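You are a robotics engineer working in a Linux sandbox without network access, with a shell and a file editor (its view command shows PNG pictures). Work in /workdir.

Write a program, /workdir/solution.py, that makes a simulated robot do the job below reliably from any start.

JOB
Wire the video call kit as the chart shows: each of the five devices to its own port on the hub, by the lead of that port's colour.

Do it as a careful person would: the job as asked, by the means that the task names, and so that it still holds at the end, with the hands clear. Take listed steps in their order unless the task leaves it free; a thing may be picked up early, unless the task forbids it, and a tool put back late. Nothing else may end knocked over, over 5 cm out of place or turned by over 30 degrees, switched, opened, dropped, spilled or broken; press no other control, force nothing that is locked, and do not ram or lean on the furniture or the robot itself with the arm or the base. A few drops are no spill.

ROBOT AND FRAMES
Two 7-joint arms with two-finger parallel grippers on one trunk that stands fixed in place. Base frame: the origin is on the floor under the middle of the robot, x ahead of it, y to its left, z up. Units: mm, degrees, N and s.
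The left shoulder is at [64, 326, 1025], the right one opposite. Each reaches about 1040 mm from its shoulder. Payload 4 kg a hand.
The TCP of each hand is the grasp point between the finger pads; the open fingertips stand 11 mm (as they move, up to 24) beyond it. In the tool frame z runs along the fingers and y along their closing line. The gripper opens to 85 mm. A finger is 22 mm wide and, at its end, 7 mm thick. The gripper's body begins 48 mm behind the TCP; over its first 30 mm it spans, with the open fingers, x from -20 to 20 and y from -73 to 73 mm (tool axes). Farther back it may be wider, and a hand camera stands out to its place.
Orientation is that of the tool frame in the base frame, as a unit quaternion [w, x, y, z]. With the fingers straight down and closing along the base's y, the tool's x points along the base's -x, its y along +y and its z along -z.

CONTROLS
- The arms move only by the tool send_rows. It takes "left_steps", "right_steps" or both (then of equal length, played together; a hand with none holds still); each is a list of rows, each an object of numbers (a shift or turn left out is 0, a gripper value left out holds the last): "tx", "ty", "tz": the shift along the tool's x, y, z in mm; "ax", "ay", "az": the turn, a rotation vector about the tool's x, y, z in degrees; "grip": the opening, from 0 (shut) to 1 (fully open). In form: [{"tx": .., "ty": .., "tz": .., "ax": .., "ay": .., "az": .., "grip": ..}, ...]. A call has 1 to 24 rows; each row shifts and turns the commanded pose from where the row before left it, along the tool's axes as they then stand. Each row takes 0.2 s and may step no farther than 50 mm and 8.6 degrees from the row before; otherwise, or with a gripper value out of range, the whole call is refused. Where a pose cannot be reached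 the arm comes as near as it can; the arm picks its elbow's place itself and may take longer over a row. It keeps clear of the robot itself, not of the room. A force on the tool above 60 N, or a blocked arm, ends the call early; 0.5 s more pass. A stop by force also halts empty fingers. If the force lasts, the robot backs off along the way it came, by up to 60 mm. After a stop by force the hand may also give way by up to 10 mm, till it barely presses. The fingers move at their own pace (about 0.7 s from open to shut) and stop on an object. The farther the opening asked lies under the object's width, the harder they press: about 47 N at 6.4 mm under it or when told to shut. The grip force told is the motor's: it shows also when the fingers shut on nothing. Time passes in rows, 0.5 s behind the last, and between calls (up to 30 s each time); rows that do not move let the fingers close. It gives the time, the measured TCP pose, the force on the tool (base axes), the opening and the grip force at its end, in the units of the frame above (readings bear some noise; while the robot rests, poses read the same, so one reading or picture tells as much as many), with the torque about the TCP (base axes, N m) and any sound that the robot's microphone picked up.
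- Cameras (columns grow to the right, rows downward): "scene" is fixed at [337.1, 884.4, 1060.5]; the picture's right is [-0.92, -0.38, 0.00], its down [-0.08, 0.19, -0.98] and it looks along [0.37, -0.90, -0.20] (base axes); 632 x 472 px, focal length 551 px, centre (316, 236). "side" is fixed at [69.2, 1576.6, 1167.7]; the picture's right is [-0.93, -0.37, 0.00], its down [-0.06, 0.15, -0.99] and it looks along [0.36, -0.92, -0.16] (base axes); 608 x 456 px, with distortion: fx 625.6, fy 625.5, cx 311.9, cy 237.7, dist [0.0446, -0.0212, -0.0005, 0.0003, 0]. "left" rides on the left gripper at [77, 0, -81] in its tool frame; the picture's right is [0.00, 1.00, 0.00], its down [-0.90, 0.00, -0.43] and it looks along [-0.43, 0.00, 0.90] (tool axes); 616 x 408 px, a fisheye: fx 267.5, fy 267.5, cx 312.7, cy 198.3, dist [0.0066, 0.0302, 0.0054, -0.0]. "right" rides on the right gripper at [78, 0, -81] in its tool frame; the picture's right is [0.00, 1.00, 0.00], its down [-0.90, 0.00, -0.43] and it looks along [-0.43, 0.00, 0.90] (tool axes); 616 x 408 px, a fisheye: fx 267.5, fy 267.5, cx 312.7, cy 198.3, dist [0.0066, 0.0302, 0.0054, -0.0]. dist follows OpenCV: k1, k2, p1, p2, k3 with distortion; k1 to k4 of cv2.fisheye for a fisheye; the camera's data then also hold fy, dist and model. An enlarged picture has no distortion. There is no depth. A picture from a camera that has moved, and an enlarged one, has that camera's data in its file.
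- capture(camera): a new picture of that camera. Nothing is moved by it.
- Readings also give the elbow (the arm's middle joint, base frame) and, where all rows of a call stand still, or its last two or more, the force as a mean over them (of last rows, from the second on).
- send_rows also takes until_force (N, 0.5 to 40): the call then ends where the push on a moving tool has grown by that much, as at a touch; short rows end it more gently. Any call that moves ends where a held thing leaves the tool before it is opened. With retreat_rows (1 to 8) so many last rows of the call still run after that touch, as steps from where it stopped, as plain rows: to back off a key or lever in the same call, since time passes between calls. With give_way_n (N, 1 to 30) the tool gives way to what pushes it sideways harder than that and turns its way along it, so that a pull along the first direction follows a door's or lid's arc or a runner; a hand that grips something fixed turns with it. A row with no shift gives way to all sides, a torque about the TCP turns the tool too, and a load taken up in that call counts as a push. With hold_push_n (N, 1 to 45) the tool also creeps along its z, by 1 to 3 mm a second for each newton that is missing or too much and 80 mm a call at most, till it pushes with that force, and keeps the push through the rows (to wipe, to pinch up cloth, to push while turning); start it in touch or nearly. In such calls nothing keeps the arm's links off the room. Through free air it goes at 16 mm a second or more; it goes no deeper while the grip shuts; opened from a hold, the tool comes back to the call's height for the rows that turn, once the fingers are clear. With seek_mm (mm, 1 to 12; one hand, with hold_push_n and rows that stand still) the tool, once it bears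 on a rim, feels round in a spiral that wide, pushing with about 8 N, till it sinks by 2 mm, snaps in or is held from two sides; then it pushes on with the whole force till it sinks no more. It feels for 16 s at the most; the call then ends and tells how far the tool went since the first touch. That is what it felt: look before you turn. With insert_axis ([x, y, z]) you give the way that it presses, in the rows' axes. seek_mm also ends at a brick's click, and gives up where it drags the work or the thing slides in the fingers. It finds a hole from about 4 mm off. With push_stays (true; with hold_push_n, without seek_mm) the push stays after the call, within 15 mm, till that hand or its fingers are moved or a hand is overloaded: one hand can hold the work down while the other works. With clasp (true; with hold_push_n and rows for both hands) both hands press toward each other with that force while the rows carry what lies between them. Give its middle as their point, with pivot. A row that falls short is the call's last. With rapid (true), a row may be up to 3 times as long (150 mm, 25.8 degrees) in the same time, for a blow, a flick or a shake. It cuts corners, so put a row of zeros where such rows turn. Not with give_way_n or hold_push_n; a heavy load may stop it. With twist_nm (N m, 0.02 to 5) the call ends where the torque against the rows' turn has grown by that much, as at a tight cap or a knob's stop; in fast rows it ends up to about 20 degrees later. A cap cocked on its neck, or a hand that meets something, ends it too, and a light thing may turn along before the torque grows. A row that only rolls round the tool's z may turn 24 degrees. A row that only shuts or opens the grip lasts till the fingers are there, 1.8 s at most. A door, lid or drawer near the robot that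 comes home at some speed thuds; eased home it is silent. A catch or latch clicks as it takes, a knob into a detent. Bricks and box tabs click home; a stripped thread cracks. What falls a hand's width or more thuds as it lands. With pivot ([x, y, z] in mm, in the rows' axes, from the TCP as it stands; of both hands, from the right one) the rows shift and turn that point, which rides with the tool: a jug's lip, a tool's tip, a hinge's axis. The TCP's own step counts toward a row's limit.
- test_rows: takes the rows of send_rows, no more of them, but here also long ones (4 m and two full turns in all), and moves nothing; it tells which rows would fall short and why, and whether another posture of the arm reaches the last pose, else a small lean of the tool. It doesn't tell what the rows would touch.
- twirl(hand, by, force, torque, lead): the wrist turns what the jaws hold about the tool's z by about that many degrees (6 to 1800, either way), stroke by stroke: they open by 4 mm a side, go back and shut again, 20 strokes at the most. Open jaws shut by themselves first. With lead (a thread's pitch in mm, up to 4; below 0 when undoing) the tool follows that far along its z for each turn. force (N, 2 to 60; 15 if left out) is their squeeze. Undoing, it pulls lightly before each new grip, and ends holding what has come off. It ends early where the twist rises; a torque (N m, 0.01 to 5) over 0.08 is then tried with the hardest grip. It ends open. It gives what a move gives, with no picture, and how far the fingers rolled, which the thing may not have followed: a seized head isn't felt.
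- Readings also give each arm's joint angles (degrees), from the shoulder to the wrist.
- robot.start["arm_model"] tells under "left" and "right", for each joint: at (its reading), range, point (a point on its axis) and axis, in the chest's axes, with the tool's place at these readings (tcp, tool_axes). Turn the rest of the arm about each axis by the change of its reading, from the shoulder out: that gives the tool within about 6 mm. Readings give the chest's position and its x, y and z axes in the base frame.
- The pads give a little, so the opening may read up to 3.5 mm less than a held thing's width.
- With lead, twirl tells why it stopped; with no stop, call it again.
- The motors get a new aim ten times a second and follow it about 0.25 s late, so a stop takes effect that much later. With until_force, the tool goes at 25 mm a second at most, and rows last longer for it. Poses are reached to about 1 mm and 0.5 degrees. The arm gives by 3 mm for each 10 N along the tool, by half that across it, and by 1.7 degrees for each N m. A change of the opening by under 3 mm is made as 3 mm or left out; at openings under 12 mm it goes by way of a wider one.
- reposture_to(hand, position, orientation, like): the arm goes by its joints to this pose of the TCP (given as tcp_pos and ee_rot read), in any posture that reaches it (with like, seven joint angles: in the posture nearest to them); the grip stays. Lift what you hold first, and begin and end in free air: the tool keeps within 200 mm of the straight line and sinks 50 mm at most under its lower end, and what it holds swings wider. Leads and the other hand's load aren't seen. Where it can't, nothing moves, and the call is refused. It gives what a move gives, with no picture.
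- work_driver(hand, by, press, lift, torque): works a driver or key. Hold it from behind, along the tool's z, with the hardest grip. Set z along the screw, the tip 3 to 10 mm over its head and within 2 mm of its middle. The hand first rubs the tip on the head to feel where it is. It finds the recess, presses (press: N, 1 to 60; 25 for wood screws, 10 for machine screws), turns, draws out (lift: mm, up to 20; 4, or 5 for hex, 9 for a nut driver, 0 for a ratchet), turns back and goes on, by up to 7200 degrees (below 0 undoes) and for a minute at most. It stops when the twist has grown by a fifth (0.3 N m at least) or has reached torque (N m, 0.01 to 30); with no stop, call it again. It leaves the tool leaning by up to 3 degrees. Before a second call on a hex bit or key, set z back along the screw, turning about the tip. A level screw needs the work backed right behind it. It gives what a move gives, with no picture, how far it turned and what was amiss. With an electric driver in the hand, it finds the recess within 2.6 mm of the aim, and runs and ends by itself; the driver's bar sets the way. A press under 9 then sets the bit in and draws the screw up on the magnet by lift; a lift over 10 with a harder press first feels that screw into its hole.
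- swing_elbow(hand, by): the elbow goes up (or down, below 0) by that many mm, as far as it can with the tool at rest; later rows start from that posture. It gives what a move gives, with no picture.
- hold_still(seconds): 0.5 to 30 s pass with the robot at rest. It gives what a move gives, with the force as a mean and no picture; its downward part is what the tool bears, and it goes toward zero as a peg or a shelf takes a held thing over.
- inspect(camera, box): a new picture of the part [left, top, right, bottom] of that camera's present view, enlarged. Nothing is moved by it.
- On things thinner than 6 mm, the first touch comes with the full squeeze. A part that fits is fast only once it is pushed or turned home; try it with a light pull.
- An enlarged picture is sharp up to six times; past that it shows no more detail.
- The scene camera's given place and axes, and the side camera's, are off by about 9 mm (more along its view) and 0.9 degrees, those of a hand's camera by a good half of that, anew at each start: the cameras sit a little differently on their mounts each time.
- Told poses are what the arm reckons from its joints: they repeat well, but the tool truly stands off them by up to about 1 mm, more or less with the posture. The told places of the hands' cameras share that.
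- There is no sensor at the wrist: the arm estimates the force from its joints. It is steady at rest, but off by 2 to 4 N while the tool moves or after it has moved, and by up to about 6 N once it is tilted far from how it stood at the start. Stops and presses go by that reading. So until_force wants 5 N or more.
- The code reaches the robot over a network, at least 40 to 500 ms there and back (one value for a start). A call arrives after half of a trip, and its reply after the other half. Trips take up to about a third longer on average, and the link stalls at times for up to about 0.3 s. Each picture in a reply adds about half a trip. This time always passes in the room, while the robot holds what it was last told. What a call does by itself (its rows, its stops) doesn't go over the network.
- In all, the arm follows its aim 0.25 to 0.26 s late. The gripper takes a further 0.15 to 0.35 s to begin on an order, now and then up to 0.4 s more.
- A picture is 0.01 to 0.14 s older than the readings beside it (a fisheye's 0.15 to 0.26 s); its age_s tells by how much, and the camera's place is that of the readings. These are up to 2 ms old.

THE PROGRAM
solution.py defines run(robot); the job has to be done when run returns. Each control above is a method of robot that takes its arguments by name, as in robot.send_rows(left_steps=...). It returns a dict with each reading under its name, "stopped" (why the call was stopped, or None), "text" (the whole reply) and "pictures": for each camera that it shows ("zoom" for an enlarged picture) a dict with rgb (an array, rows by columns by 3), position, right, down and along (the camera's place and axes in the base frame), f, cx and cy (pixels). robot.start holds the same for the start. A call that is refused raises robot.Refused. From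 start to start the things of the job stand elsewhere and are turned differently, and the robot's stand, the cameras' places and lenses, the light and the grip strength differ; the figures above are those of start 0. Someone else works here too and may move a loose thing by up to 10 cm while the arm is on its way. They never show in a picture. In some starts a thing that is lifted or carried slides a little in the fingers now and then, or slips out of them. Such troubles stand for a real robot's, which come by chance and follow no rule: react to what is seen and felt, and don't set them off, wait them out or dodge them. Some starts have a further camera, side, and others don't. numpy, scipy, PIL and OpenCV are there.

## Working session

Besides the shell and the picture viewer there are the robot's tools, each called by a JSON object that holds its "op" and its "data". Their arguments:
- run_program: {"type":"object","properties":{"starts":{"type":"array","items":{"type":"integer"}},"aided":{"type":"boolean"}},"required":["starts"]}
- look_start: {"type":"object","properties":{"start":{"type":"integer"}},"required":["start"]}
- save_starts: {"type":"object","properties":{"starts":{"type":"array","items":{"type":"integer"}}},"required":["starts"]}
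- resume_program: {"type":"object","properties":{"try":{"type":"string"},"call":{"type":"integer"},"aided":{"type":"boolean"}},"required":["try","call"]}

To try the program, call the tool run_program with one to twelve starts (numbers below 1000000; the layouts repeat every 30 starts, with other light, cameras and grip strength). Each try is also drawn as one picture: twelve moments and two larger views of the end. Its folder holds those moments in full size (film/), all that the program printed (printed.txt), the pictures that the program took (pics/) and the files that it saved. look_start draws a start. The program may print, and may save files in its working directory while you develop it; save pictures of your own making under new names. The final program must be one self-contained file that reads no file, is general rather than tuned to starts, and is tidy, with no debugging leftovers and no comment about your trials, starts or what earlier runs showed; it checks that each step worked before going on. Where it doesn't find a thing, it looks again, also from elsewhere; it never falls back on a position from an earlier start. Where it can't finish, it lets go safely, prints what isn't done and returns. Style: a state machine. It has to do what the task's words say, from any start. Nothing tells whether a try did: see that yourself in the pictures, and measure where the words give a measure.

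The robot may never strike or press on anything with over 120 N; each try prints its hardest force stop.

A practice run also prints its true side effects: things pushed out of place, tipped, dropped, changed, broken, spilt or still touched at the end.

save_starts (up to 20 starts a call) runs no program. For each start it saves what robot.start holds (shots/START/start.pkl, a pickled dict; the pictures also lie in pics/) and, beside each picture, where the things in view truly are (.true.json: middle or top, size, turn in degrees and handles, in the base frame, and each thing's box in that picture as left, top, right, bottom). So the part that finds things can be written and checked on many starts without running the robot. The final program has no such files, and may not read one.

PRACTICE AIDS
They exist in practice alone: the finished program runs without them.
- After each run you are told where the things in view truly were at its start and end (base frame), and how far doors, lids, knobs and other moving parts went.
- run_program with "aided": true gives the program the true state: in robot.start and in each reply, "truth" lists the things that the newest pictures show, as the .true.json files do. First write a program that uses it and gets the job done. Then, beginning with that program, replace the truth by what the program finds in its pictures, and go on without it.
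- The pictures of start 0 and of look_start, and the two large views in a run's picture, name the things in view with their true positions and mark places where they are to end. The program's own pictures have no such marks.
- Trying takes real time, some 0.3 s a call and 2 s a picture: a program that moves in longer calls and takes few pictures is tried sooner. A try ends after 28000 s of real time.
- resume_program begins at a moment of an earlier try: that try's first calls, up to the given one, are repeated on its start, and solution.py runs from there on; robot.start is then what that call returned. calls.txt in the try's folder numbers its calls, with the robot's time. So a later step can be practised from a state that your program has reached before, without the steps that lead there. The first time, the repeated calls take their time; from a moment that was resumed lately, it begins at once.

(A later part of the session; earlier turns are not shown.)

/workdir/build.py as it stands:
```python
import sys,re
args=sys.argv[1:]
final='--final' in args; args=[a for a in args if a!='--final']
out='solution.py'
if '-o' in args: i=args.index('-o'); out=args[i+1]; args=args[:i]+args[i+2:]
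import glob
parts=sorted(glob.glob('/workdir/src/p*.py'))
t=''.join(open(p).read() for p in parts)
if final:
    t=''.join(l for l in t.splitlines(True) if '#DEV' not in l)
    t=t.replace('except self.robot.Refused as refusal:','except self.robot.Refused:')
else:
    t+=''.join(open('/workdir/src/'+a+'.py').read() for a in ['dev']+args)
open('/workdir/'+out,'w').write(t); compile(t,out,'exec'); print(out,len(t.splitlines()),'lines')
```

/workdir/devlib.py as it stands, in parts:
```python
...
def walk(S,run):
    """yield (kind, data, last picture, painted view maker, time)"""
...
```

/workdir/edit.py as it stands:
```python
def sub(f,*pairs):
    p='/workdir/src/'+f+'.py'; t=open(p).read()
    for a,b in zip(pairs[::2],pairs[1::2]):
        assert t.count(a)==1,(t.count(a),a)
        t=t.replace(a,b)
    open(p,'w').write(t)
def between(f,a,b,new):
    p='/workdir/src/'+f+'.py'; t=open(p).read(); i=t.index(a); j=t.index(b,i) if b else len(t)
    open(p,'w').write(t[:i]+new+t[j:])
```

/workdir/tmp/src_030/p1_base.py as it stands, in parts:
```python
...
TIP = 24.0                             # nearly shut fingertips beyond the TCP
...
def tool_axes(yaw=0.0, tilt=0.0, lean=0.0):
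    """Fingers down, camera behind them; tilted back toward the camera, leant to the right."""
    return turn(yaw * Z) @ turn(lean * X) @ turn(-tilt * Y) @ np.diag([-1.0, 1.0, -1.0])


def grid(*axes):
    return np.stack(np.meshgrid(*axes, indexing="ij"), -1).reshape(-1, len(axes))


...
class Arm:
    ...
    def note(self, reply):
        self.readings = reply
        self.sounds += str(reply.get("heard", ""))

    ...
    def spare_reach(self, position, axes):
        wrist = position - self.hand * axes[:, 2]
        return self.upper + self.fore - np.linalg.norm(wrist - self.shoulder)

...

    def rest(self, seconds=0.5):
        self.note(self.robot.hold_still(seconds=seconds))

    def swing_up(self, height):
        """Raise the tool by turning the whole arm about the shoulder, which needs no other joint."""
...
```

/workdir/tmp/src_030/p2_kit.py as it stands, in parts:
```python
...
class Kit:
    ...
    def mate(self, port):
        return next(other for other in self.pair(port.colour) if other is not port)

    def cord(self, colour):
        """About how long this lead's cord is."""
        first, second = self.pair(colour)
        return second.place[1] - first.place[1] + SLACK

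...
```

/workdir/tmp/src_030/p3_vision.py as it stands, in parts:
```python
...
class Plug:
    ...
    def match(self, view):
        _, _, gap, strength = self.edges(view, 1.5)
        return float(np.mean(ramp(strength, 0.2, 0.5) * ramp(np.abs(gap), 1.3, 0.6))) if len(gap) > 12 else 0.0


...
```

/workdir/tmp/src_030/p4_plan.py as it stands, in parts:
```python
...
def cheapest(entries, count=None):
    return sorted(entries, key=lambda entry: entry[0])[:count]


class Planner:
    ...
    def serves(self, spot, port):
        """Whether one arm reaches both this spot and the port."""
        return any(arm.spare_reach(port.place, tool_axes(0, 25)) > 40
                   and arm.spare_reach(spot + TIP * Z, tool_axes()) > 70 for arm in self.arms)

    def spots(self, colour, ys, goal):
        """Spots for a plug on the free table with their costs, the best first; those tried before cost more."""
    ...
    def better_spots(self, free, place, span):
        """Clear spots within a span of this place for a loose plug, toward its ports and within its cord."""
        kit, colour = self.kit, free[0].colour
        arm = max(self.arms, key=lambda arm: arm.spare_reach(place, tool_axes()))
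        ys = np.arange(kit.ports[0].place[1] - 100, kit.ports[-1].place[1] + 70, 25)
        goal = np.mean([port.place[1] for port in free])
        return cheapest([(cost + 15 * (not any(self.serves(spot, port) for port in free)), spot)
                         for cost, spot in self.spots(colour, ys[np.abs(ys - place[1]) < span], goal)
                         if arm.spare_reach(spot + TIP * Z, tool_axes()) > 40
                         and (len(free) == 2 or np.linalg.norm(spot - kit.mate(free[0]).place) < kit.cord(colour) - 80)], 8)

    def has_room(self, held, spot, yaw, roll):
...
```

```bash
cd /workdir; cat src/p2_kit.py
```

```text
# ---------------------------------------------------------------- finding the ports

Sighting = namedtuple("Sighting", "arm colour middle view corners")
CORNERS = np.array([[0, 1, 1], [0, -1, 1], [0, -1, -1], [0, 1, -1]]) * [0, *FRAME / 2]
PAD_CORNER = np.array([11.0, 1.7, 7.6])   # in the tool frame, y from the open pad's face


def upright_patch(middle, half_width, half_height, pitch):
    """Points of an upright plane across the robot's view, as rows and columns of a picture."""
    rows, columns = (np.arange(-int(h / pitch), int(h / pitch) + 1) * pitch
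                     for h in (half_height, half_width))
    return middle - rows[:, None, None] * Z - columns[None, :, None] * Y


def name_colour(rgb):
    red, green, blue = rgb / max(rgb.max(), 1)
    if min(red, green, blue) > 0.62:
        return "white"
    if min(red, green) > 0.62:
        return "yellow"
    return COLOURS[int(np.argmax(rgb))]


def frame_corners(view, middle):
    """The corners of the frame near this point, from lines through its edges; None if ragged."""
    pitch = 0.15
    light = view.sample(view.rgb, upright_patch(middle, *(FRAME / 2 + 5), pitch)).max(2) ** 2.2
    light = cv2.GaussianBlur(light, (0, 0), 1.5)
    lines = []
    for axis, sign in product((0, 1), (-1, 1)):
        image = light.T if axis else light
        along, across = ((np.arange(n) - (n - 1) / 2) * pitch for n in image.shape)
        rows = np.abs(along) < FRAME[1 - axis] / 2 - 4
        band = np.abs(across - sign * FRAME[axis] / 2) < 3
        slope = -sign * np.gradient(image, axis=1)[rows][:, band]
        weight = np.maximum(slope - 0.4 * slope.max(1, keepdims=True), 1e-9)
        edge = weight @ across[band] / weight.sum(1)
        good = np.abs(edge - np.median(edge)) < 0.45
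        if good.mean() < 0.7:
            return None
        lines.append(np.polyfit(along[rows][good], edge[good], 1))
    corners = []
    for (a, b), (c, d) in ((lines[i], lines[j]) for i, j in ((0, 2), (1, 2), (1, 3), (0, 3))):
        right = (a * d + b) / (1 - a * c)
        corners.append(middle - right * Y - (c * right + d) * Z)
    return np.array(corners)


def find_frames(arm, told, middle):
    """Port frames near the upright plane through this point: bright rings on a dark housing."""
    pitch = 0.5
    view = told.corrected(arm.mount_error)
    points = upright_patch(middle, 280, 80, pitch)
    image = view.sample(view.rgb, points)
    offset = np.abs(upright_patch(np.zeros(3), *(FRAME / 2 + 3), pitch)[..., 1:])
    inside = (offset < FRAME / 2).all(-1)
    ring = inside & (offset > [9.5, 7]).any(-1)
    template = np.where(ring, 1, np.where(inside & (offset > 2.5).any(-1), 0.5, 0))
    light = np.sqrt(image.max(2).astype(np.float32))
    score = cv2.matchTemplate(light, template.astype(np.float32), cv2.TM_CCOEFF_NORMED)
    peaks = (score > 0.66) & (score == cv2.dilate(score, np.ones((41, 41))))
    height, width = template.shape
    found = []
    for row, column in np.argwhere(peaks):
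        centre = points[row + height // 2, column + width // 2]
        corners = frame_corners(view, centre)
        if corners is None or not view.sees(corners, 4).all():
            continue
        size = np.ptp(corners[:, 1:], axis=0) / FRAME
        if np.abs(size - 1).max() < 0.2 and abs(size[0] - size[1]) < 0.12:
            colour = name_colour(np.median(image[row:row + height, column:column + width][ring], 0))
            place = view.position + (corners.mean(0) - view.position) / size.mean()
            found.append(Sighting(arm, colour, place, told, view.project(corners)))
    return found


def find_pads(arm, pose, opening, told):
    """The inner front corners of the open fingers' light side faces, as (arm, view, point, pixel)."""
    position, axes = pose
    view = told.corrected(arm.mount_error)
    steps = np.arange(-6, 6, 0.1)

    def profile(start, along, across):
        points = start + steps[:, None, None] * along + across[None]
        values = view.sample(view.rgb, position + points @ axes.T).mean(1).astype(np.float32)
        return np.gradient(cv2.GaussianBlur(values ** 2.2, (1, 0), 0, sigmaY=2) ** (1 / 2.2), axis=0)

    def peak(slope, about=0.0, spread=3.0):
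        best = steps[np.argmax(slope * np.exp(-0.5 * ((steps - about) / spread) ** 2))]
        weight = np.maximum(slope * (np.abs(steps - best) < 0.4 * spread + 0.3), 0) ** 2
        return weight @ steps / (weight.sum() + 1e-9)

    corners, edges, slopes = [], [], []
    for sign in (-1, 1):
        corner = PAD_CORNER * [1, sign, 1] + sign * opening / 2 * Y
        edge = corner + sign * Y * peak(profile(corner, sign * Y, np.outer(np.arange(-24, -6, 0.5), Z)).mean(1))
        corners.append(position + axes @ corner)
        edges.append(edge)
        slopes.append(np.linalg.norm(profile(edge, Z, np.outer(sign * np.arange(1.2, 4, 0.1), Y)), axis=1))
    both = peak(np.minimum(*slopes))    # edges of the things behind don't line up at both fingers
    for c, e, s in zip(corners, edges, slopes): log("pad", arm.name[0], "%.2f %.2f" % (abs(e[1]) - PAD_CORNER[1] - opening / 2, peak(s, both, 0.8)))  #DEV
    return [(arm, told, corner, view.project(position + axes @ (edge + peak(slope, both, 0.8) * Z)))
            for corner, edge, slope in zip(corners, edges, slopes)]


def find_hole(view, port):
    """The middle of the port's dark opening, on the plane of its face; None if it doesn't show."""
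    pitch, width = 0.1, SHAPES[port.colour].nose_width
    points = upright_patch(port.place, width / 2 + 5, 9, pitch)
    light = cv2.GaussianBlur(view.sample(view.rgb, points).max(2).astype(np.float32), (0, 0), 1.5)
    offset = np.abs(points - port.place)
    core = (offset[..., 1] < 2.5) & (offset[..., 2] < 2.5)
    dark, bright = np.percentile(light[core], 10), np.percentile(light[offset[..., 1] < 4], 75)
    _, labels, boxes, middles = cv2.connectedComponentsWithStats(
        (light < 0.6 * dark + 0.4 * bright).astype(np.uint8))
    for label in set(labels[core]) - {0}:
        left, top, across, high, _ = boxes[label]
        enclosed = min(left, top) > 0 and left + across < light.shape[1] and top + high < light.shape[0]
        if enclosed and abs(across * pitch - width) < 2 and high * pitch > 2.5:
            return points[0, 0] - pitch * (middles[label][0] * Y + middles[label][1] * Z)
    return None


class Port:
    def __init__(self, colour, place):
        self.colour, self.place = colour, place
        self.plug, self.wired = None, False    # the plug seen in it, and whether that snapped home


class Kit:
    """The row of ports. Fitting it to what was seen also finds the cameras' mounting errors."""

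    def __init__(self, arms, sightings, pads=()):
        firsts, pictures = [], {}
        for seen in sightings:
            alike = [first.colour == seen.colour and abs(first.middle[1] - seen.middle[1]) < 45
                     for first in firsts]
            if not any(alike):
                firsts.append(seen)
            pictures.setdefault((seen.arm, seen.view), []).append(([*alike, True].index(True), seen.corners))

        def row(values):
            axes = turn(values[12] * Z)
            return axes, values[13] * X + values[14] * Z + np.outer(values[15:], axes[:, 1])

        def misfit(values):
            errors = dict(zip(arms, values[:12].reshape(2, 6)))
            axes, places = row(values)
            parts = [values[:12] / np.tile([5, 5, 5, 0.6, 0.6, 0.6], 2), values[12:13] / 5]
            for (arm, told), frames in pictures.items():
                numbers, pixels = zip(*frames)
                corners = places[list(numbers), None] + CORNERS @ axes.T
                scale = np.linalg.norm(corners - told.position, axis=2, keepdims=True) / told.focal
                gaps = (told.corrected(errors[arm]).project(corners) - pixels) * scale
                common = gaps.mean((0, 1))
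                parts += [common / 0.5, (gaps - common).ravel() / 0.4]
            for arm, told, point, pixel in pads:
                scale = np.linalg.norm(point - told.position) / told.focal
                parts.append((told.corrected(errors[arm]).project(point) - pixel) * scale / 0.15)
            return np.concatenate(parts)

        middles = np.array([first.middle for first in firsts])
        guess = np.r_[arms[0].mount_error, arms[1].mount_error, 0, np.median(middles, 0)[::2], middles[:, 1]]
        fit = least_squares(misfit, guess, loss="soft_l1", f_scale=1.5, max_nfev=40)
        for arm, error in zip(arms, fit.x[:12].reshape(2, 6)):
            arm.mount_error = error
        self.axes, places = row(fit.x)
        self.ports = sorted((Port(first.colour, place) for first, place in zip(firsts, places)),
                            key=lambda port: port.place[1])
        self.inward = self.axes[:, 0]
        self.table = fit.x[14] - PORT_HEIGHT
        log("kit", len(sightings), np.round(fit.x[:15], 2).tolist(), "rms %.2f" % np.std(fit.fun[13:]), [(p.colour[0], round(p.place[1], 1)) for p in self.ports])  #DEV

    @property
    def complete(self):
        return all(len(self.pair(colour)) == 2 for colour in COLOURS)

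    def pair(self, colour):
        return [port for port in self.ports if port.colour == colour]

    def mate(self, port):
        return next(other for other in self.pair(port.colour) if other is not port)

    def cord(self, colour):
        """About how long this lead's cord is."""
        first, second = self.pair(colour)
        return second.place[1] - first.place[1] + SLACK

    def spot(self, gap, y, height=0.0):
        """The point so far in front of the faces and so high over the table."""
        first = self.ports[0].place
        return np.array([*(first + (y - first[1]) * self.axes[:, 1] - gap * self.inward)[:2], self.table + height])

    def gap(self, points):
        return (self.ports[0].place - points) @ self.inward

    def seat(self, port):
        """A plug that is home in this port."""
        return Plug(SHAPES[port.colour], port.place - BODY / 2 * self.inward, self.axes)
```

```bash
cd /workdir; cat src/p3_vision.py
```

```text
# ---------------------------------------------------------------- seeing the leads

# Each lead's log(red / green) and log(blue / green), less those of the table top.
HUES = {"red": (0.70, 0.24), "green": (-0.94, -0.18), "blue": (-0.67, 0.86),
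        "yellow": (-0.03, -0.92), "white": (-0.19, 0.28)}
GREY = np.array([-0.2, 0.33])


def ramp(values, low, high):
    return np.clip((values - low) / (high - low), 0, 1)


def paint(view, bare):
    """Give the view a map for each lead colour, and one of the table, from the table's colour."""
    shade = np.log(cv2.GaussianBlur(view.rgb.astype(np.float32), (0, 0), 0.9) + 10) - bare
    hue, light = shade[..., ::2] - shade[..., 1:2], shade.mean(2)
    view.maps = {"table": ramp(np.linalg.norm(hue, axis=2), 0.2, 0.12)}
    for colour, (u, v) in HUES.items():
        length = np.hypot(u, v)
        along = hue @ np.float32([u, v]) / length
        off = np.abs(hue @ np.float32([-v, u])) / length
        if colour == "white":
            share = (ramp(along, 0.06, 0.27) * ramp(along, 0.62, 0.5) * ramp(off, 0.18, 0.1)
                     * ramp(light, -0.45, -0.1))
        else:
            share = (ramp(along, max(GREY @ (u, v) / length, 0.08), 0.75 * length)
                     * ramp(off - 0.15 * along, 0.16, 0.06))
        view.maps[colour] = share.astype(np.float32)
    return view


def table_colour(view, points):
    """The table top's log colour at these of its points; None if too few of them show it."""
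    points = points[view.sees(points, 2)]
    if len(points) < 40:
        return None
    shade = np.log(view.sample(view.rgb, points[None])[0].astype(np.float32) + 10)
    middle = np.median(shade, 0)
    alike = np.ptp(shade - middle, axis=1) < 0.12
    return np.median(shade[alike], 0) if alike.mean() > 0.55 else None


def covered(views, points, colours=COLOURS):
    """Which of the points lie on a lead of these colours in every view that sees them."""
    seen = np.array([view.sees(points) for view in views])
    found = np.zeros(len(points), bool)
    for colour in colours:
        on = np.array([view.sample(view.maps[colour], points[None])[0] > 0.45 for view in views])
        found |= (on | ~seen).all(0)
    return found & seen.any(0)


def lying(colour):
    """The shapes in which this lead's plug may lie: as it should, or on its narrow side."""
    shape = SHAPES[colour]
    on_side = shape._replace(kind="on side", width=shape.height, height=shape.width)
    return [shape] if shape.kind == "round" else [shape, on_side]


@lru_cache(None)
def hulls(shape):
    """Points on the body and on the strain relief, in the plug's frame."""
    edge = 0.8 if shape.kind == "round" else 1.8
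    ring = np.array([[0, np.cos(a), np.sin(a)] for a in np.arange(0.01, 2 * np.pi, np.pi / 12)])
    normals = np.concatenate([ring * np.cos(a) + X * np.sin(a) for a in (-1.3, -0.7, -0.1, 0.1, 0.7, 1.3)])
    core = np.sign(normals)
    if shape.kind == "round":
        core[:, 1:] = unit(normals[:, 1:])
    body = core * (np.array([BODY, shape.width, shape.height]) / 2 - edge) + edge * normals
    relief = np.concatenate([3.95 * ring - BODY / 2 * X, 2.85 * ring - (BODY / 2 + RELIEF) * X])
    return body, relief


class Plug:
    """A plug's pose, and how well the pictures bear it out (0 to 1)."""

    def __init__(self, shape, position, axes, score=0.0):
        self.shape, self.colour = shape, shape.colour
        self.position, self.axes, self.score = position, axes, score

    def at(self, points):
        return self.position + np.asarray(points, float) @ self.axes.T

    @property
    def tip(self):
        return self.at((BODY / 2 + self.shape.nose) * X)

    @property
    def nose(self):
        """The corners of the nose, whose bare metal can look like the white or the blue lead."""
        half = self.shape.nose_width / 2
        across = ([-2.5, 2.5], [-half, half]) if self.shape.kind == "on side" else ([-half, half], [-2.5, 2.5])
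        return self.at(grid([BODY / 2, BODY / 2 + self.shape.nose], *across))

    @property
    def yaw(self):
        return heading(self.axes[:, 0])

    @property
    def pitch(self):
        return np.degrees(np.arcsin(self.axes[2, 0]))

    @property
    def roll(self):
        return np.degrees(np.arcsin(self.axes[2, 1]))

    def nudged(self, step):
        return Plug(self.shape, self.at(step[:3]), self.axes @ turn(step[3:]))

    def carried(self, position, axes):
        """This plug, given in a tool's frame, in the base frame."""
        return Plug(self.shape, position + axes @ self.position, axes @ self.axes, self.score)

    def held(self, position, axes):
        """This plug in the frame of a tool at this pose."""
        return self.carried(-axes.T @ position, axes.T)

    def outline(self, view):
        """Points of the plug's frame along its outline in the view, and the outward normals."""
        scale = view.focal / ((self.position - view.position) @ view.axes[:, 2])
        parts = []
        for hull in hulls(self.shape):
            pixels = view.project(self.at(hull)).astype(np.float32)
            order = cv2.convexHull(pixels, returnPoints=False)[:, 0]
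            order = np.r_[order, order[0]]
            edges = np.diff(pixels[order], axis=0)
            length = np.r_[0, np.cumsum(np.linalg.norm(edges, axis=1))]
            where = np.arange(0, length[-1], scale)
            points = np.stack([np.interp(where, length, c) for c in hull[order].T], 1)
            normals = unit(edges[np.searchsorted(length, where, "right") - 1][:, ::-1] * [1, -1])
            parts.append((points, normals, pixels[order]))
        (body, body_normals, body_hull), (relief, relief_normals, relief_hull) = parts
        cord = view.silhouette(self.at(grid([-BODY / 2, -BODY / 2 - 2 * RELIEF], [-0.1, 0.1], [0])))

        def clear(points, *silhouettes):
            return ~np.any([view.within(s, self.at(points), 0.8 * scale)
                            for s in (*silhouettes, *view.blind)], 0)

        metal = [view.silhouette(self.nose)] if self.colour in ("white", "blue") else []
        keep_body = clear(body, relief_hull, cord, *metal)
        keep_relief = clear(relief, body_hull) & (relief[:, 0] > 0.5 - BODY / 2 - RELIEF)
        return (np.r_[body[keep_body], relief[keep_relief]],
                np.r_[body_normals[keep_body], relief_normals[keep_relief]], scale)

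    def edges(self, view, reach):
        """For each outline point: how far out the picture's edge lies, and how strong it is."""
        points, normals, scale = self.outline(view)
        inside = view.sees(self.at(points), 3)
        points, normals = points[inside], normals[inside]
        if not len(points):
            return points, normals, np.zeros(0), np.zeros(0)
        width = max(3, int(6 / scale))
        steps = np.arange(-int(reach * 4) - width, int(reach * 4) + width + 1) / 4
        pixels = view.project(self.at(points))[:, None] + scale * steps[:, None] * normals[:, None]
        profile = cv2.remap(view.maps[self.colour], (pixels - 0.5).astype(np.float32), None,
                            cv2.INTER_LINEAR, borderMode=cv2.BORDER_REPLICATE)
        drop = np.maximum(profile[:, :-2 * width] - profile[:, 2 * width:], 1e-6)
        steps = steps[width:-width]
        best = steps[np.argmax(drop * np.exp(-0.5 * (steps / reach) ** 2), 1)]
        weight = drop * (np.abs(steps - best[:, None]) <= width / 2)
        weight = np.maximum(weight - 0.5 * weight.max(1, keepdims=True), 0)
        return points, normals / scale, weight @ steps / weight.sum(1), drop.max(1)

    def fit(self, views, spread, reaches=(5, 4, 3, 2, 1.5), pivot=(0, 0, 0)):
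        """The pose that matches the outline best, given this pose as a prior.

        The spread is that of the pivot's place and of the turns about it, in the plug's axes.
        """
        def drift(other):
            return np.r_[(other.at(pivot) - self.at(pivot)) @ self.axes, turn_between(self.axes, other.axes)] / spread

        plug = self
        for reach in reaches:
            near = [plug.nudged(step) for step in np.eye(6) * 0.1]
            rows, gaps = [np.array([drift(other) - drift(plug) for other in near]).T * 10], [-drift(plug)]
            for view in views:
                points, normals, gap, strength = plug.edges(view, reach)
                pixels = view.project(plug.at(points))
                slopes = np.stack([((view.project(other.at(points)) - pixels) * normals).sum(1)
                                   for other in near], 1) * 10
                weight = ramp(strength, 0.15, 0.6) / np.hypot(1, 2.5 * gap / reach) / (0.4 * reach + 0.4)
                rows.append(slopes * weight[:, None])
                gaps.append(gap * weight)
            plug = plug.nudged(np.linalg.lstsq(np.concatenate(rows), np.concatenate(gaps), rcond=None)[0])
        plug.scores = [plug.match(view) for view in views]
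        plug.score = float(np.mean(plug.scores))
        return plug

    def tail(self, views):
        """How much more of its colour lies behind the body than ahead of it."""
        points = grid(np.arange(19, 31), [-1, 0, 1], [0])
        shares = [view.sample(view.maps[self.colour], self.at([-points, points])).mean(1) for view in views]
        return float(np.mean(shares, 0) @ [1, -1])

    def match(self, view):
        _, _, gap, strength = self.edges(view, 1.5)
        return float(np.mean(ramp(strength, 0.2, 0.5) * ramp(np.abs(gap), 1.3, 0.6))) if len(gap) > 12 else 0.0


class Chart:
    """A view laid flat on a level plane, a millimetre to the pixel; rows run along x."""

    def __init__(self, view, low, high, height):
        self.view, self.low, self.height = view, np.floor(low), height
        axes = [np.arange(a, b) for a, b in zip(self.low, high)]
        self.points = grid(*axes, [height]).reshape(len(axes[0]), -1, 3)

    def share(self, name):
        return self.view.sample(self.view.maps[name], self.points)


def plug_guesses(view, shape, place):
    """Level poses for a plug that lies about this place, the likeliest first."""
    half = shape.width / 2
    inner = np.r_[grid(np.arange(-13, 14, 3.2), [2 - half, 0, half - 2], [0]), grid(np.arange(-17, -34, -1.5), [0], [0])]
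    outer = np.r_[grid(np.arange(-22, 14, 3.2), [-half - 4, half + 4], [0]), grid([20, 22, 24, 26], [-3, 0, 3], [0]),
                  grid([-22, -25], [-6, 6], [0])]
    poses = [Plug(shape, place + turn(yaw * Z)[:, 0] * slide, turn(yaw * Z))
             for yaw in range(0, 360, 10) for slide in (-8, -4, 0, 4, 8)]
    values = view.sample(view.maps[shape.colour], np.array([pose.at(np.r_[inner, outer]) for pose in poses]))
    merit = values[:, :len(inner)].mean(1) - values[:, len(inner):].mean(1)
    best = poses[np.argmax(merit)]
    opposite = np.array([pose.axes[:, 0] @ best.axes[:, 0] < 0 for pose in poses])
    return best, poses[np.argmax(np.where(opposite, merit, -9))]


def likelihood(plug):
    return plug.score - 0.08 * (plug.shape.kind == "on side")


def find_plugs(views, colour, low, high, table, hidden=()):
    """Loose plugs of this colour on the table between two corners, apart from the hidden ones."""
    height = table + SHAPES[colour].height / 2
    disc = cv2.getStructuringElement(cv2.MORPH_ELLIPSE, (9, 9))
    plugs = []
    for view in views:
        chart = Chart(view, low, high, height)
        share = view.maps[colour].copy()
        for plug in hidden:
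            hull = cv2.convexHull(view.project(plug.at(1.2 * hulls(plug.shape)[0])).astype(np.int32))
            cv2.fillConvexPoly(share, hull, 0)
        thick = cv2.erode((view.sample(share, chart.points) > 0.5).astype(np.uint8), disc, borderValue=0)
        count, _, sizes, middles = cv2.connectedComponentsWithStats(thick)
        for size, (column, row) in zip(sizes[1:, cv2.CC_STAT_AREA], middles[1:]):
            place = chart.points[int(row), int(column)]
            if size < 12 or any(np.linalg.norm(place - p.position) < 12 for p in plugs):
                continue
            seeing = [v for v in views if v.sees(place, 25)]
            if not seeing:
                continue
            fits = []
            for shape in lying(colour):
                if not any(fit.score > 0.85 for fit in fits):
                    both = [guess.fit(seeing, (10, 10, 2.5, 8, 6, 20))
                            for guess in plug_guesses(view, shape, place)]
                    fits.append(max(both, key=lambda p: p.score + 0.5 * p.tail(seeing)))
            plugs += [fit for fit in fits if fit.score > 0.5]
    best = []
    for plug in sorted(plugs, key=likelihood, reverse=True):
        if all(np.linalg.norm(plug.position - other.position) > 13 for other in best):
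            best.append(plug)
    return best


def plug_in(kit, port, views):
    """The plug that these views show in this port, home or not; None if there is none."""
    seat, fits = kit.seat(port), []
    for view, out in product(views, (0, 7)):
        view = view.placed(view.position, view.axes)
        view.blind = [view.silhouette(port.place + CORNERS @ kit.axes.T)]
        fits.append(seat.nudged(-out * np.eye(6)[0]).fit([view], (3, 1.5, 0.5, 0.3, 0.2, 0.3), (3, 2, 1.5)))
    best = max(fits, key=lambda plug: plug.score)
    return best if best.score > 0.45 else None


def cord_at(views, colour, place, heights=(0,)):
    """The single straight piece of this cord about here, at these heights over the place, as a Plug."""
    points = grid(np.arange(-14, 15), np.arange(-14, 15), heights)
    points = place + points[np.linalg.norm(points[:, :2], axis=1) < 14]
    points = points[covered(views, points, [colour])]
    if len(points) < 45:
        return None
    _, spread, directions = np.linalg.svd((points - points.mean(0))[:, :2] / np.sqrt(len(points)), False)
    if spread[0] < 6 or spread[1] > 2:
        return None
    return Plug(Shape(colour, "cord", CORD, CORD, 0, 0), points.mean(0), turn(heading(directions[0]) * Z))


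def cord_over(views, colour, place):
    """The piece of this cord nearest to a place on the table, though it may be raised off it."""
    points = place + grid(np.arange(-24, 25, 2), np.arange(-24, 25, 2), np.arange(0, 46, 2))
    points = points[covered(views, points, [colour])]
    if not len(points):
        return None
    nearest = points[np.argmin(np.linalg.norm((points - place) * [1, 1, 0.4], axis=1))]
    piece = cord_at(views, colour, nearest, np.arange(-16, 27, 2))
    if piece and piece.position[2] < place[2] + 4:
        return cord_at(views, colour, np.array([*piece.position[:2], place[2]])) or piece
    return piece
```

View /workdir/start0/pics/000_scene.png

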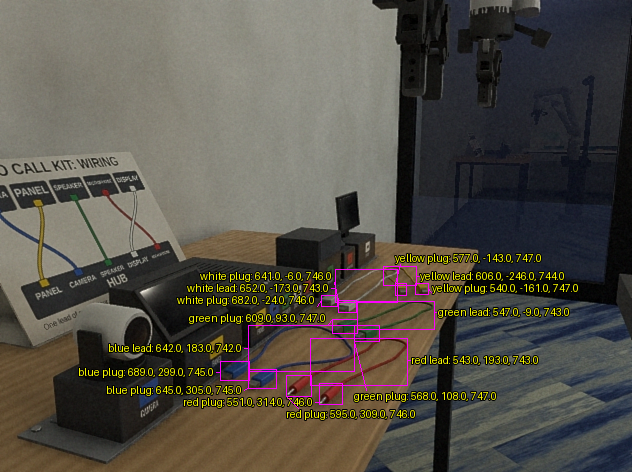

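```bash
cd /workdir; ls runs/030_start552 runs/030_start552/film; ls runs/030_start552/pics | head -20; cat runs/030_start552/printed.txt | head
```

```text
runs/030_start552:
calls.txt
data.pkl
film
film.png
log.txt
pics
printed.txt
solution.py

runs/030_start552/film:
00_0s.png
01_51s.png
02_91s.png
03_172s.png
04_254s.png
05_371s.png
06_535s.png
07_749s.png
08_1044s.png
09_1225s.png
10_1435s.png
11_1665s.png
000_left.json
000_left.png
000_right.json
000_right.png
000_scene.json
000_scene.png
000_side.json
000_side.png
004_zoom.json
004_zoom.png
007_zoom.json
007_zoom.png
009_zoom.json
009_zoom.png
014_zoom.json
014_zoom.png
017_zoom.json
017_zoom.png
019_zoom.json
019_zoom.png
```

```bash
cd /workdir; ./lw 030_start540 950 1130 | cut -c1-260 | head -70
```

```text
 951 == CHOOSE
 954 == LOOK
 962 . jump r [ 515.2 -29.1 1010.2] F [-1.2 -0.6 0.6] w 24.4 J [ -11 49 -82 82 -131 -74 16] 
 963 . rows 3 r [515.4 -30. 909.8] F [ 0. -2.2 1.6] w 32.3 J [ -10 55 -76 92 -124 -62 11] 
 965 . rows 3 r [625. -40.3 873.8] F [ 0. -1.1 -0.6] w 32.3 J [ -7 65 -72 72 -122 -67 26] 
 966 close flat [642.8 -5.2 743.9] yaw 84.9 pitch 1.4 roll 1.8 [[1.0, 0.95], [0.82, 0.85]]
 966 grip 26 [-1.9 -0. 25.6] tilt 15 lean -7 cost 7.9
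 966 == GRASP
 968 . rows 2 r [631.7 -33.3 834.6] F [ 2.3 -3.7 2.1] w 25.6 J [ -7 68 -70 74 -120 -62 26] 
 969 . rows 4 r [636.9 -20. 789.1] F [ 0.8 -2.1 0.6] w 25.6 J [ -5 73 -68 73 -116 -59 25] 
 971 . rows 12 {6} r [640.2 -13.7 767.1] F [ 1.5 -1.4 0.7] w 25.6 J [ -4 74 -67 72 -115 -57 25] stop
 971 touch True short -1.0
 972 . rows 1 r [639.9 -14.5 767.1] F [ 1.8 -1.5 -0.4] w 25.6 J [ -4 74 -67 72 -115 -57 25] 
 974 . rows 1 r [640.4 -14.3 767.3] F [ 1.8 -2.5 0.3] w 21.6 J [ -4 74 -67 72 -115 -57 25] 
 974 width 21.6
 975 held white [1.3, -0.5, 0.0, -1.8, -0.0, 1.1] tip [ 1.3 -0.1 0. ] score 0.86 w 21.6
 975 == CARRY
 988 . rows 7 {16} r [629.7 -38.8 853.8] F [ 2.5 -2.5 -1.8] w 21.6 J [ -8 67 -72 74 -120 -63 27] 
 997 . rows 4 {16} r [627. -36.8 899.5] F [ 1.1 -1.2 -0.8] w 21.6 J [ -6 59 -68 76 -123 -62 3] 
 1007 . rows 4 {16} r [625.7 -35.2 946. ] F [ 1.8 -1.2 0.6] w 21.6 J [ -3 52 -64 74 -126 -64 -18] 
 1017 . rows 4 {16} r [622.9 -33.3 991.6] F [ 0. -1.8 -0.3] w 21.6 J [ 3 47 -60 69 -128 -71 -38] 
 1026 . rows 4 {16} r [ 620.8 -31.4 1036.9] F [ 0. -3.5 -0.2] w 21.6 J [ 10 45 -54 60 -131 -80 -55] 
 1052 . rows 11 {16} r [ 613.4 -26.1 1180.4] F [-0.4 -3.7 -0.3] w 21.6 J [ 13 32 -53 60 -126 -80 -58] 
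 1058 . swing -43 [5, 42, -84, 61, -103, -94, -64] r [ 613.3 -26.1 1180.6] F [ 1.2 -0.8 0.9] w 21.6 J [ 9 37 -68 60 -115 -86 -62] 
 1082 . rows 11 {16} r [ 605.8 -20. 1323.8] F [ 0.8 -3.9 1.1] w 21.6 J [ 15 28 -64 55 -106 -85 -59] 
 1087 . swing -28 [9, 35, -89, 56, -89, -97, -61] r [ 605.7 -19.8 1322.9] F [-2.5 -2.4 -0.3] w 21.6 J [ 12 34 -83 55 -92 -94 -61] 
 1106 . rows 11 {16} r [ 597.9 -14.2 1466.8] F [-0.9 -3.5 0.1] w 21.6 J [ 21 29 -77 44 -80 -90 -54] ['heard: thud']
 1111 . rows 3 {16} r [ 598.3 24.9 1467.2] F [-1.2 -2.1 -0.6] w 21.6 J [ 33 32 -72 35 -75 -91 -51] 
 1118 . rows 5 {16} r [ 598.5 24.7 1407.6] F [-2. -4.1 0.4] w 21.6 J [ 22 32 -75 54 -79 -89 -65] 
 1126 . rows 6 {16} r [ 602.2 -30.1 1352.2] F [-1.1 -3.2 0.1] w 21.6 J [ 2 29 -83 74 -83 -83 -76] 
 1129 . swing -29 [0, 36, -100, 76, -72, -95, -74] r [ 602.2 -30.1 1352.2] F [ 0.4 -3.7 -1.8] w 21.6 J [ 3 37 -96 74 -72 -94 -74] 
```

View /workdir/runs/030_start552/film.png

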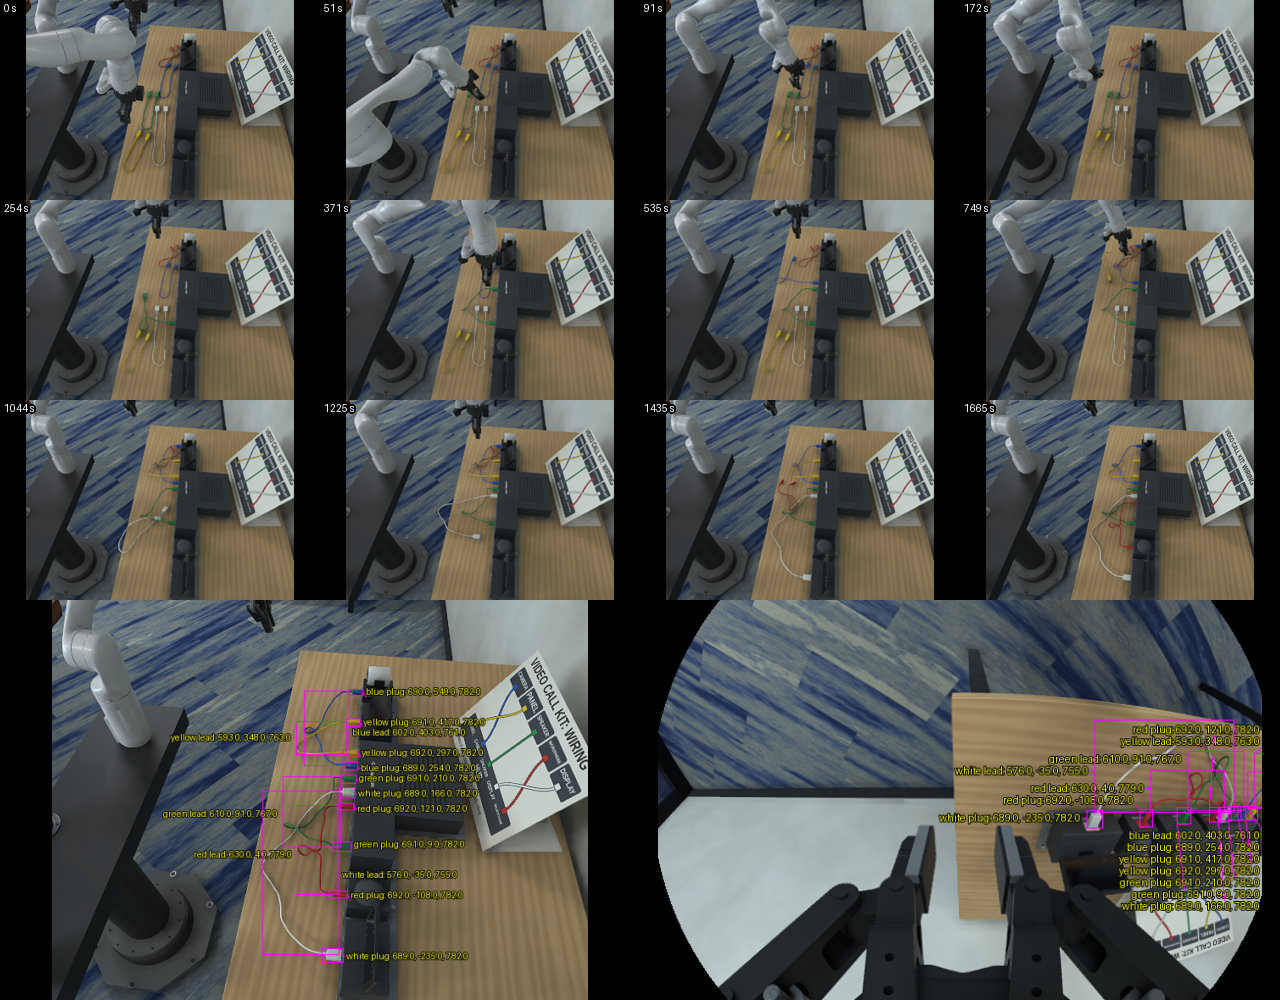

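```bash
cd /workdir; python3 build.py --final -o tmp/final.py; cat > lint.py <<'EOF'
import ast,sys,re,collections,builtins
src=open(sys.argv[1]).read(); tree=ast.parse(src)
names=collections.Counter(); attrs=collections.Counter()
for n in ast.walk(tree):
    if isinstance(n,ast.Name) and isinstance(n.ctx,ast.Load): names[n.id]+=1
    if isinstance(n,ast.Attribute) and isinstance(n.ctx,ast.Load): attrs[n.attr]+=1
defined=set(dir(builtins))
for n in ast.walk(tree):
    if isinstance(n,(ast.Import,ast.ImportFrom)):
        for a in n.names:
            nm=a.asname or a.name; defined.add(nm)
            if not names[nm]: print('unused import',nm)
    if isinstance(n,(ast.FunctionDef,ast.ClassDef)):
        defined.add(n.name)
        if not names[n.name] and not attrs[n.name] and not n.name.startswith('__'): print('unused def',n.name)
    if isinstance(n,ast.Name) and isinstance(n.ctx,ast.Store): defined.add(n.id)
    if isinstance(n,ast.arg): defined.add(n.arg)
    if isinstance(n,ast.ExceptHandler) and n.name: defined.add(n.name)
    if isinstance(n,ast.Attribute) and isinstance(n.ctx,ast.Store) and not attrs[n.attr]: print('attr never read',n.attr,n.lineno)
for n in tree.body:
    if isinstance(n,ast.Assign):
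        for t in ast.walk(n):
            if isinstance(t,ast.Name) and isinstance(t.ctx,ast.Store) and not names[t.id]: print('unused const',t.id)
for f in ast.walk(tree):
    if isinstance(f,ast.FunctionDef):
        loads={n.id for n in ast.walk(f) if isinstance(n,ast.Name) and isinstance(n.ctx,ast.Load)}
        for n in ast.walk(f):
            if isinstance(n,ast.Name) and isinstance(n.ctx,ast.Store) and n.id not in loads and n.id!='_': print('unused local',f.name,n.id,n.lineno)
        for a in f.args.args:
            if a.arg not in loads and a.arg!='self': print('unused arg',f.name,a.arg)
for k in names:
    if k not in defined: print('UNDEFINED',k)
for i,l in enumerate(src.splitlines(),1):
    if len(l)>120: print('long',i,len(l))
    if re.search(r'DEV|log\(|dump\(|truth|open\(|TODO|trial|\bstart \d',l): print('left',i,l.strip())
EOF
python3 lint.py tmp/final.py; grep -h "^ *[0-9]* kit" runs/030*/log.txt | awk -F'rms' '{print $2}' | sed 's/[0-9.\-]\+//g' | sort | uniq -c
```

```text
tmp/final.py 1805 lines
unused def rest
unused def find_kit
unused def calibrate
unused def survey
unused def choose
unused def grasp
unused def unplug
unused def carry
unused def enter
unused def press
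unused def back_off
unused def release
unused def set_down
unused def let_go
unused def finish
unused local find_plugs count 801
left 561 # Each lead's log(red / green) and log(blue / green), less those of the table top.
left 573 shade = np.log(cv2.GaussianBlur(view.rgb.astype(np.float32), (0, 0), 0.9) + 10) - bare
left 595 shade = np.log(view.sample(view.rgb, points[None])[0].astype(np.float32) + 10)
long 773 121
long 1260 124
     36   [('w', npfloat()), ('r', npfloat()), ('g', npfloat()), ('r', npfloat()), ('w', npfloat()), ('g', npfloat()), ('b', npfloat()), ('y', npfloat()), ('y', npfloat()), ('b', npfloat())]
```

```bash
cd /workdir; grep -n "\.rest(" src/p*.py src/dev.py | head; ./py - <<'EOF'
from edit import *
sub('p1_base','''    def rest(self, seconds=0.5):
        self.note(self.robot.hold_still(seconds=seconds))

''','')
sub('p3_vision','count, _, sizes, middles = cv2','_, _, sizes, middles = cv2',
'''        plug.scores = [plug.match(view) for view in views]
        plug.score = float(np.mean(plug.scores))
''','''        plug.scores = [plug.match(view) for view in views]  #DEV
        plug.score = float(np.mean([plug.match(view) for view in views]))
''',
'''    inner = np.r_[grid(np.arange(-13, 14, 3.2), [2 - half, 0, half - 2], [0]), grid(np.arange(-17, -34, -1.5), [0], [0])]
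''','''    inner = np.r_[grid(np.arange(-13, 14, 3.2), [2 - half, 0, half - 2], [0]),
                  grid(np.arange(-17, -34, -1.5), [0], [0])]
''')
sub('p4_plan','''        goal = np.mean([port.place[1] for port in free])
        return cheapest([(cost + 15 * (not any(self.serves(spot, port) for port in free)), spot)
                         for cost, spot in self.spots(colour, ys[np.abs(ys - place[1]) < span], goal)
                         if arm.spare_reach(spot + TIP * Z, tool_axes()) > 40
                         and (len(free) == 2 or np.linalg.norm(spot - kit.mate(free[0]).place) < kit.cord(colour) - 80)], 8)
''','''        goal, anchor = np.mean([port.place[1] for port in free]), kit.mate(free[0]).place
        return cheapest([(cost + 15 * (not any(self.serves(spot, port) for port in free)), spot)
                         for cost, spot in self.spots(colour, ys[np.abs(ys - place[1]) < span], goal)
                         if arm.spare_reach(spot + TIP * Z, tool_axes()) > 40
                         and (len(free) == 2 or np.linalg.norm(spot - anchor) < kit.cord(colour) - 80)], 8)
''')
EOF
python3 build.py --final -o tmp/final.py; python3 lint.py tmp/final.py | grep -v "unused def"; python3 build.py; cat src/dev.py
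```

```text
tmp/final.py 1802 lines
left 558 # Each lead's log(red / green) and log(blue / green), less those of the table top.
left 570 shade = np.log(cv2.GaussianBlur(view.rgb.astype(np.float32), (0, 0), 0.9) + 10) - bare
left 592 shade = np.log(view.sample(view.rgb, points[None])[0].astype(np.float32) + 10)
solution.py 1862 lines
import time as _time, pickle as _pickle
np.set_printoptions(precision=1, suppress=True, linewidth=220)
_T0 = _time.time(); _DATA = []; _TAG = ['']; _N = [0]
def log(*a):
    with open('log.txt', 'a') as f: print('%5.0f' % (_time.time() - _T0), *a, file=f)
def log_arm(tag, arm):
    _N[0] += 1
    p, R = arm.pose
    log('  .', tag, arm.name[0], p, 'err', p - arm.aim[0], '%.1f' % np.linalg.norm(turn_between(R, arm.aim[1])), 'F', arm.force, 'w', arm.opening, 't', arm.readings['time'], 'J', arm.joints.round().astype(int), arm.readings['stopped'] or '', [l for l in arm.readings['text'].splitlines() if l.startswith('heard')] or '')
def keep(arm, reply):
    pic = {k: v for k, v in reply['pictures']['zoom'].items() if k != 'rgb'}
    d = dict(hand=arm.name, pic=pic, tag=_TAG[0], truth=reply.get('truth'), pose=arm.pose, error=arm.mount_error.copy(), opening=arm.opening, n=len(_DATA))
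    log('  pic', len(_DATA), _TAG[0], arm.name[0])
    _DATA.append(0)
    dump('pic', d)
def dump(kind, d):
    with open('data.pkl', 'ab') as f: _pickle.dump((kind, d), f)
def tag(t): _TAG[0] = t
def route_args(r):
    out = []
    for a in r.args:
        if isinstance(a, partial): out += route_args(a)
        elif isinstance(a, (np.ndarray, int, float, np.integer)): out.append(np.round(a[:2]) if np.ndim(a) else round(a))
    return out
```

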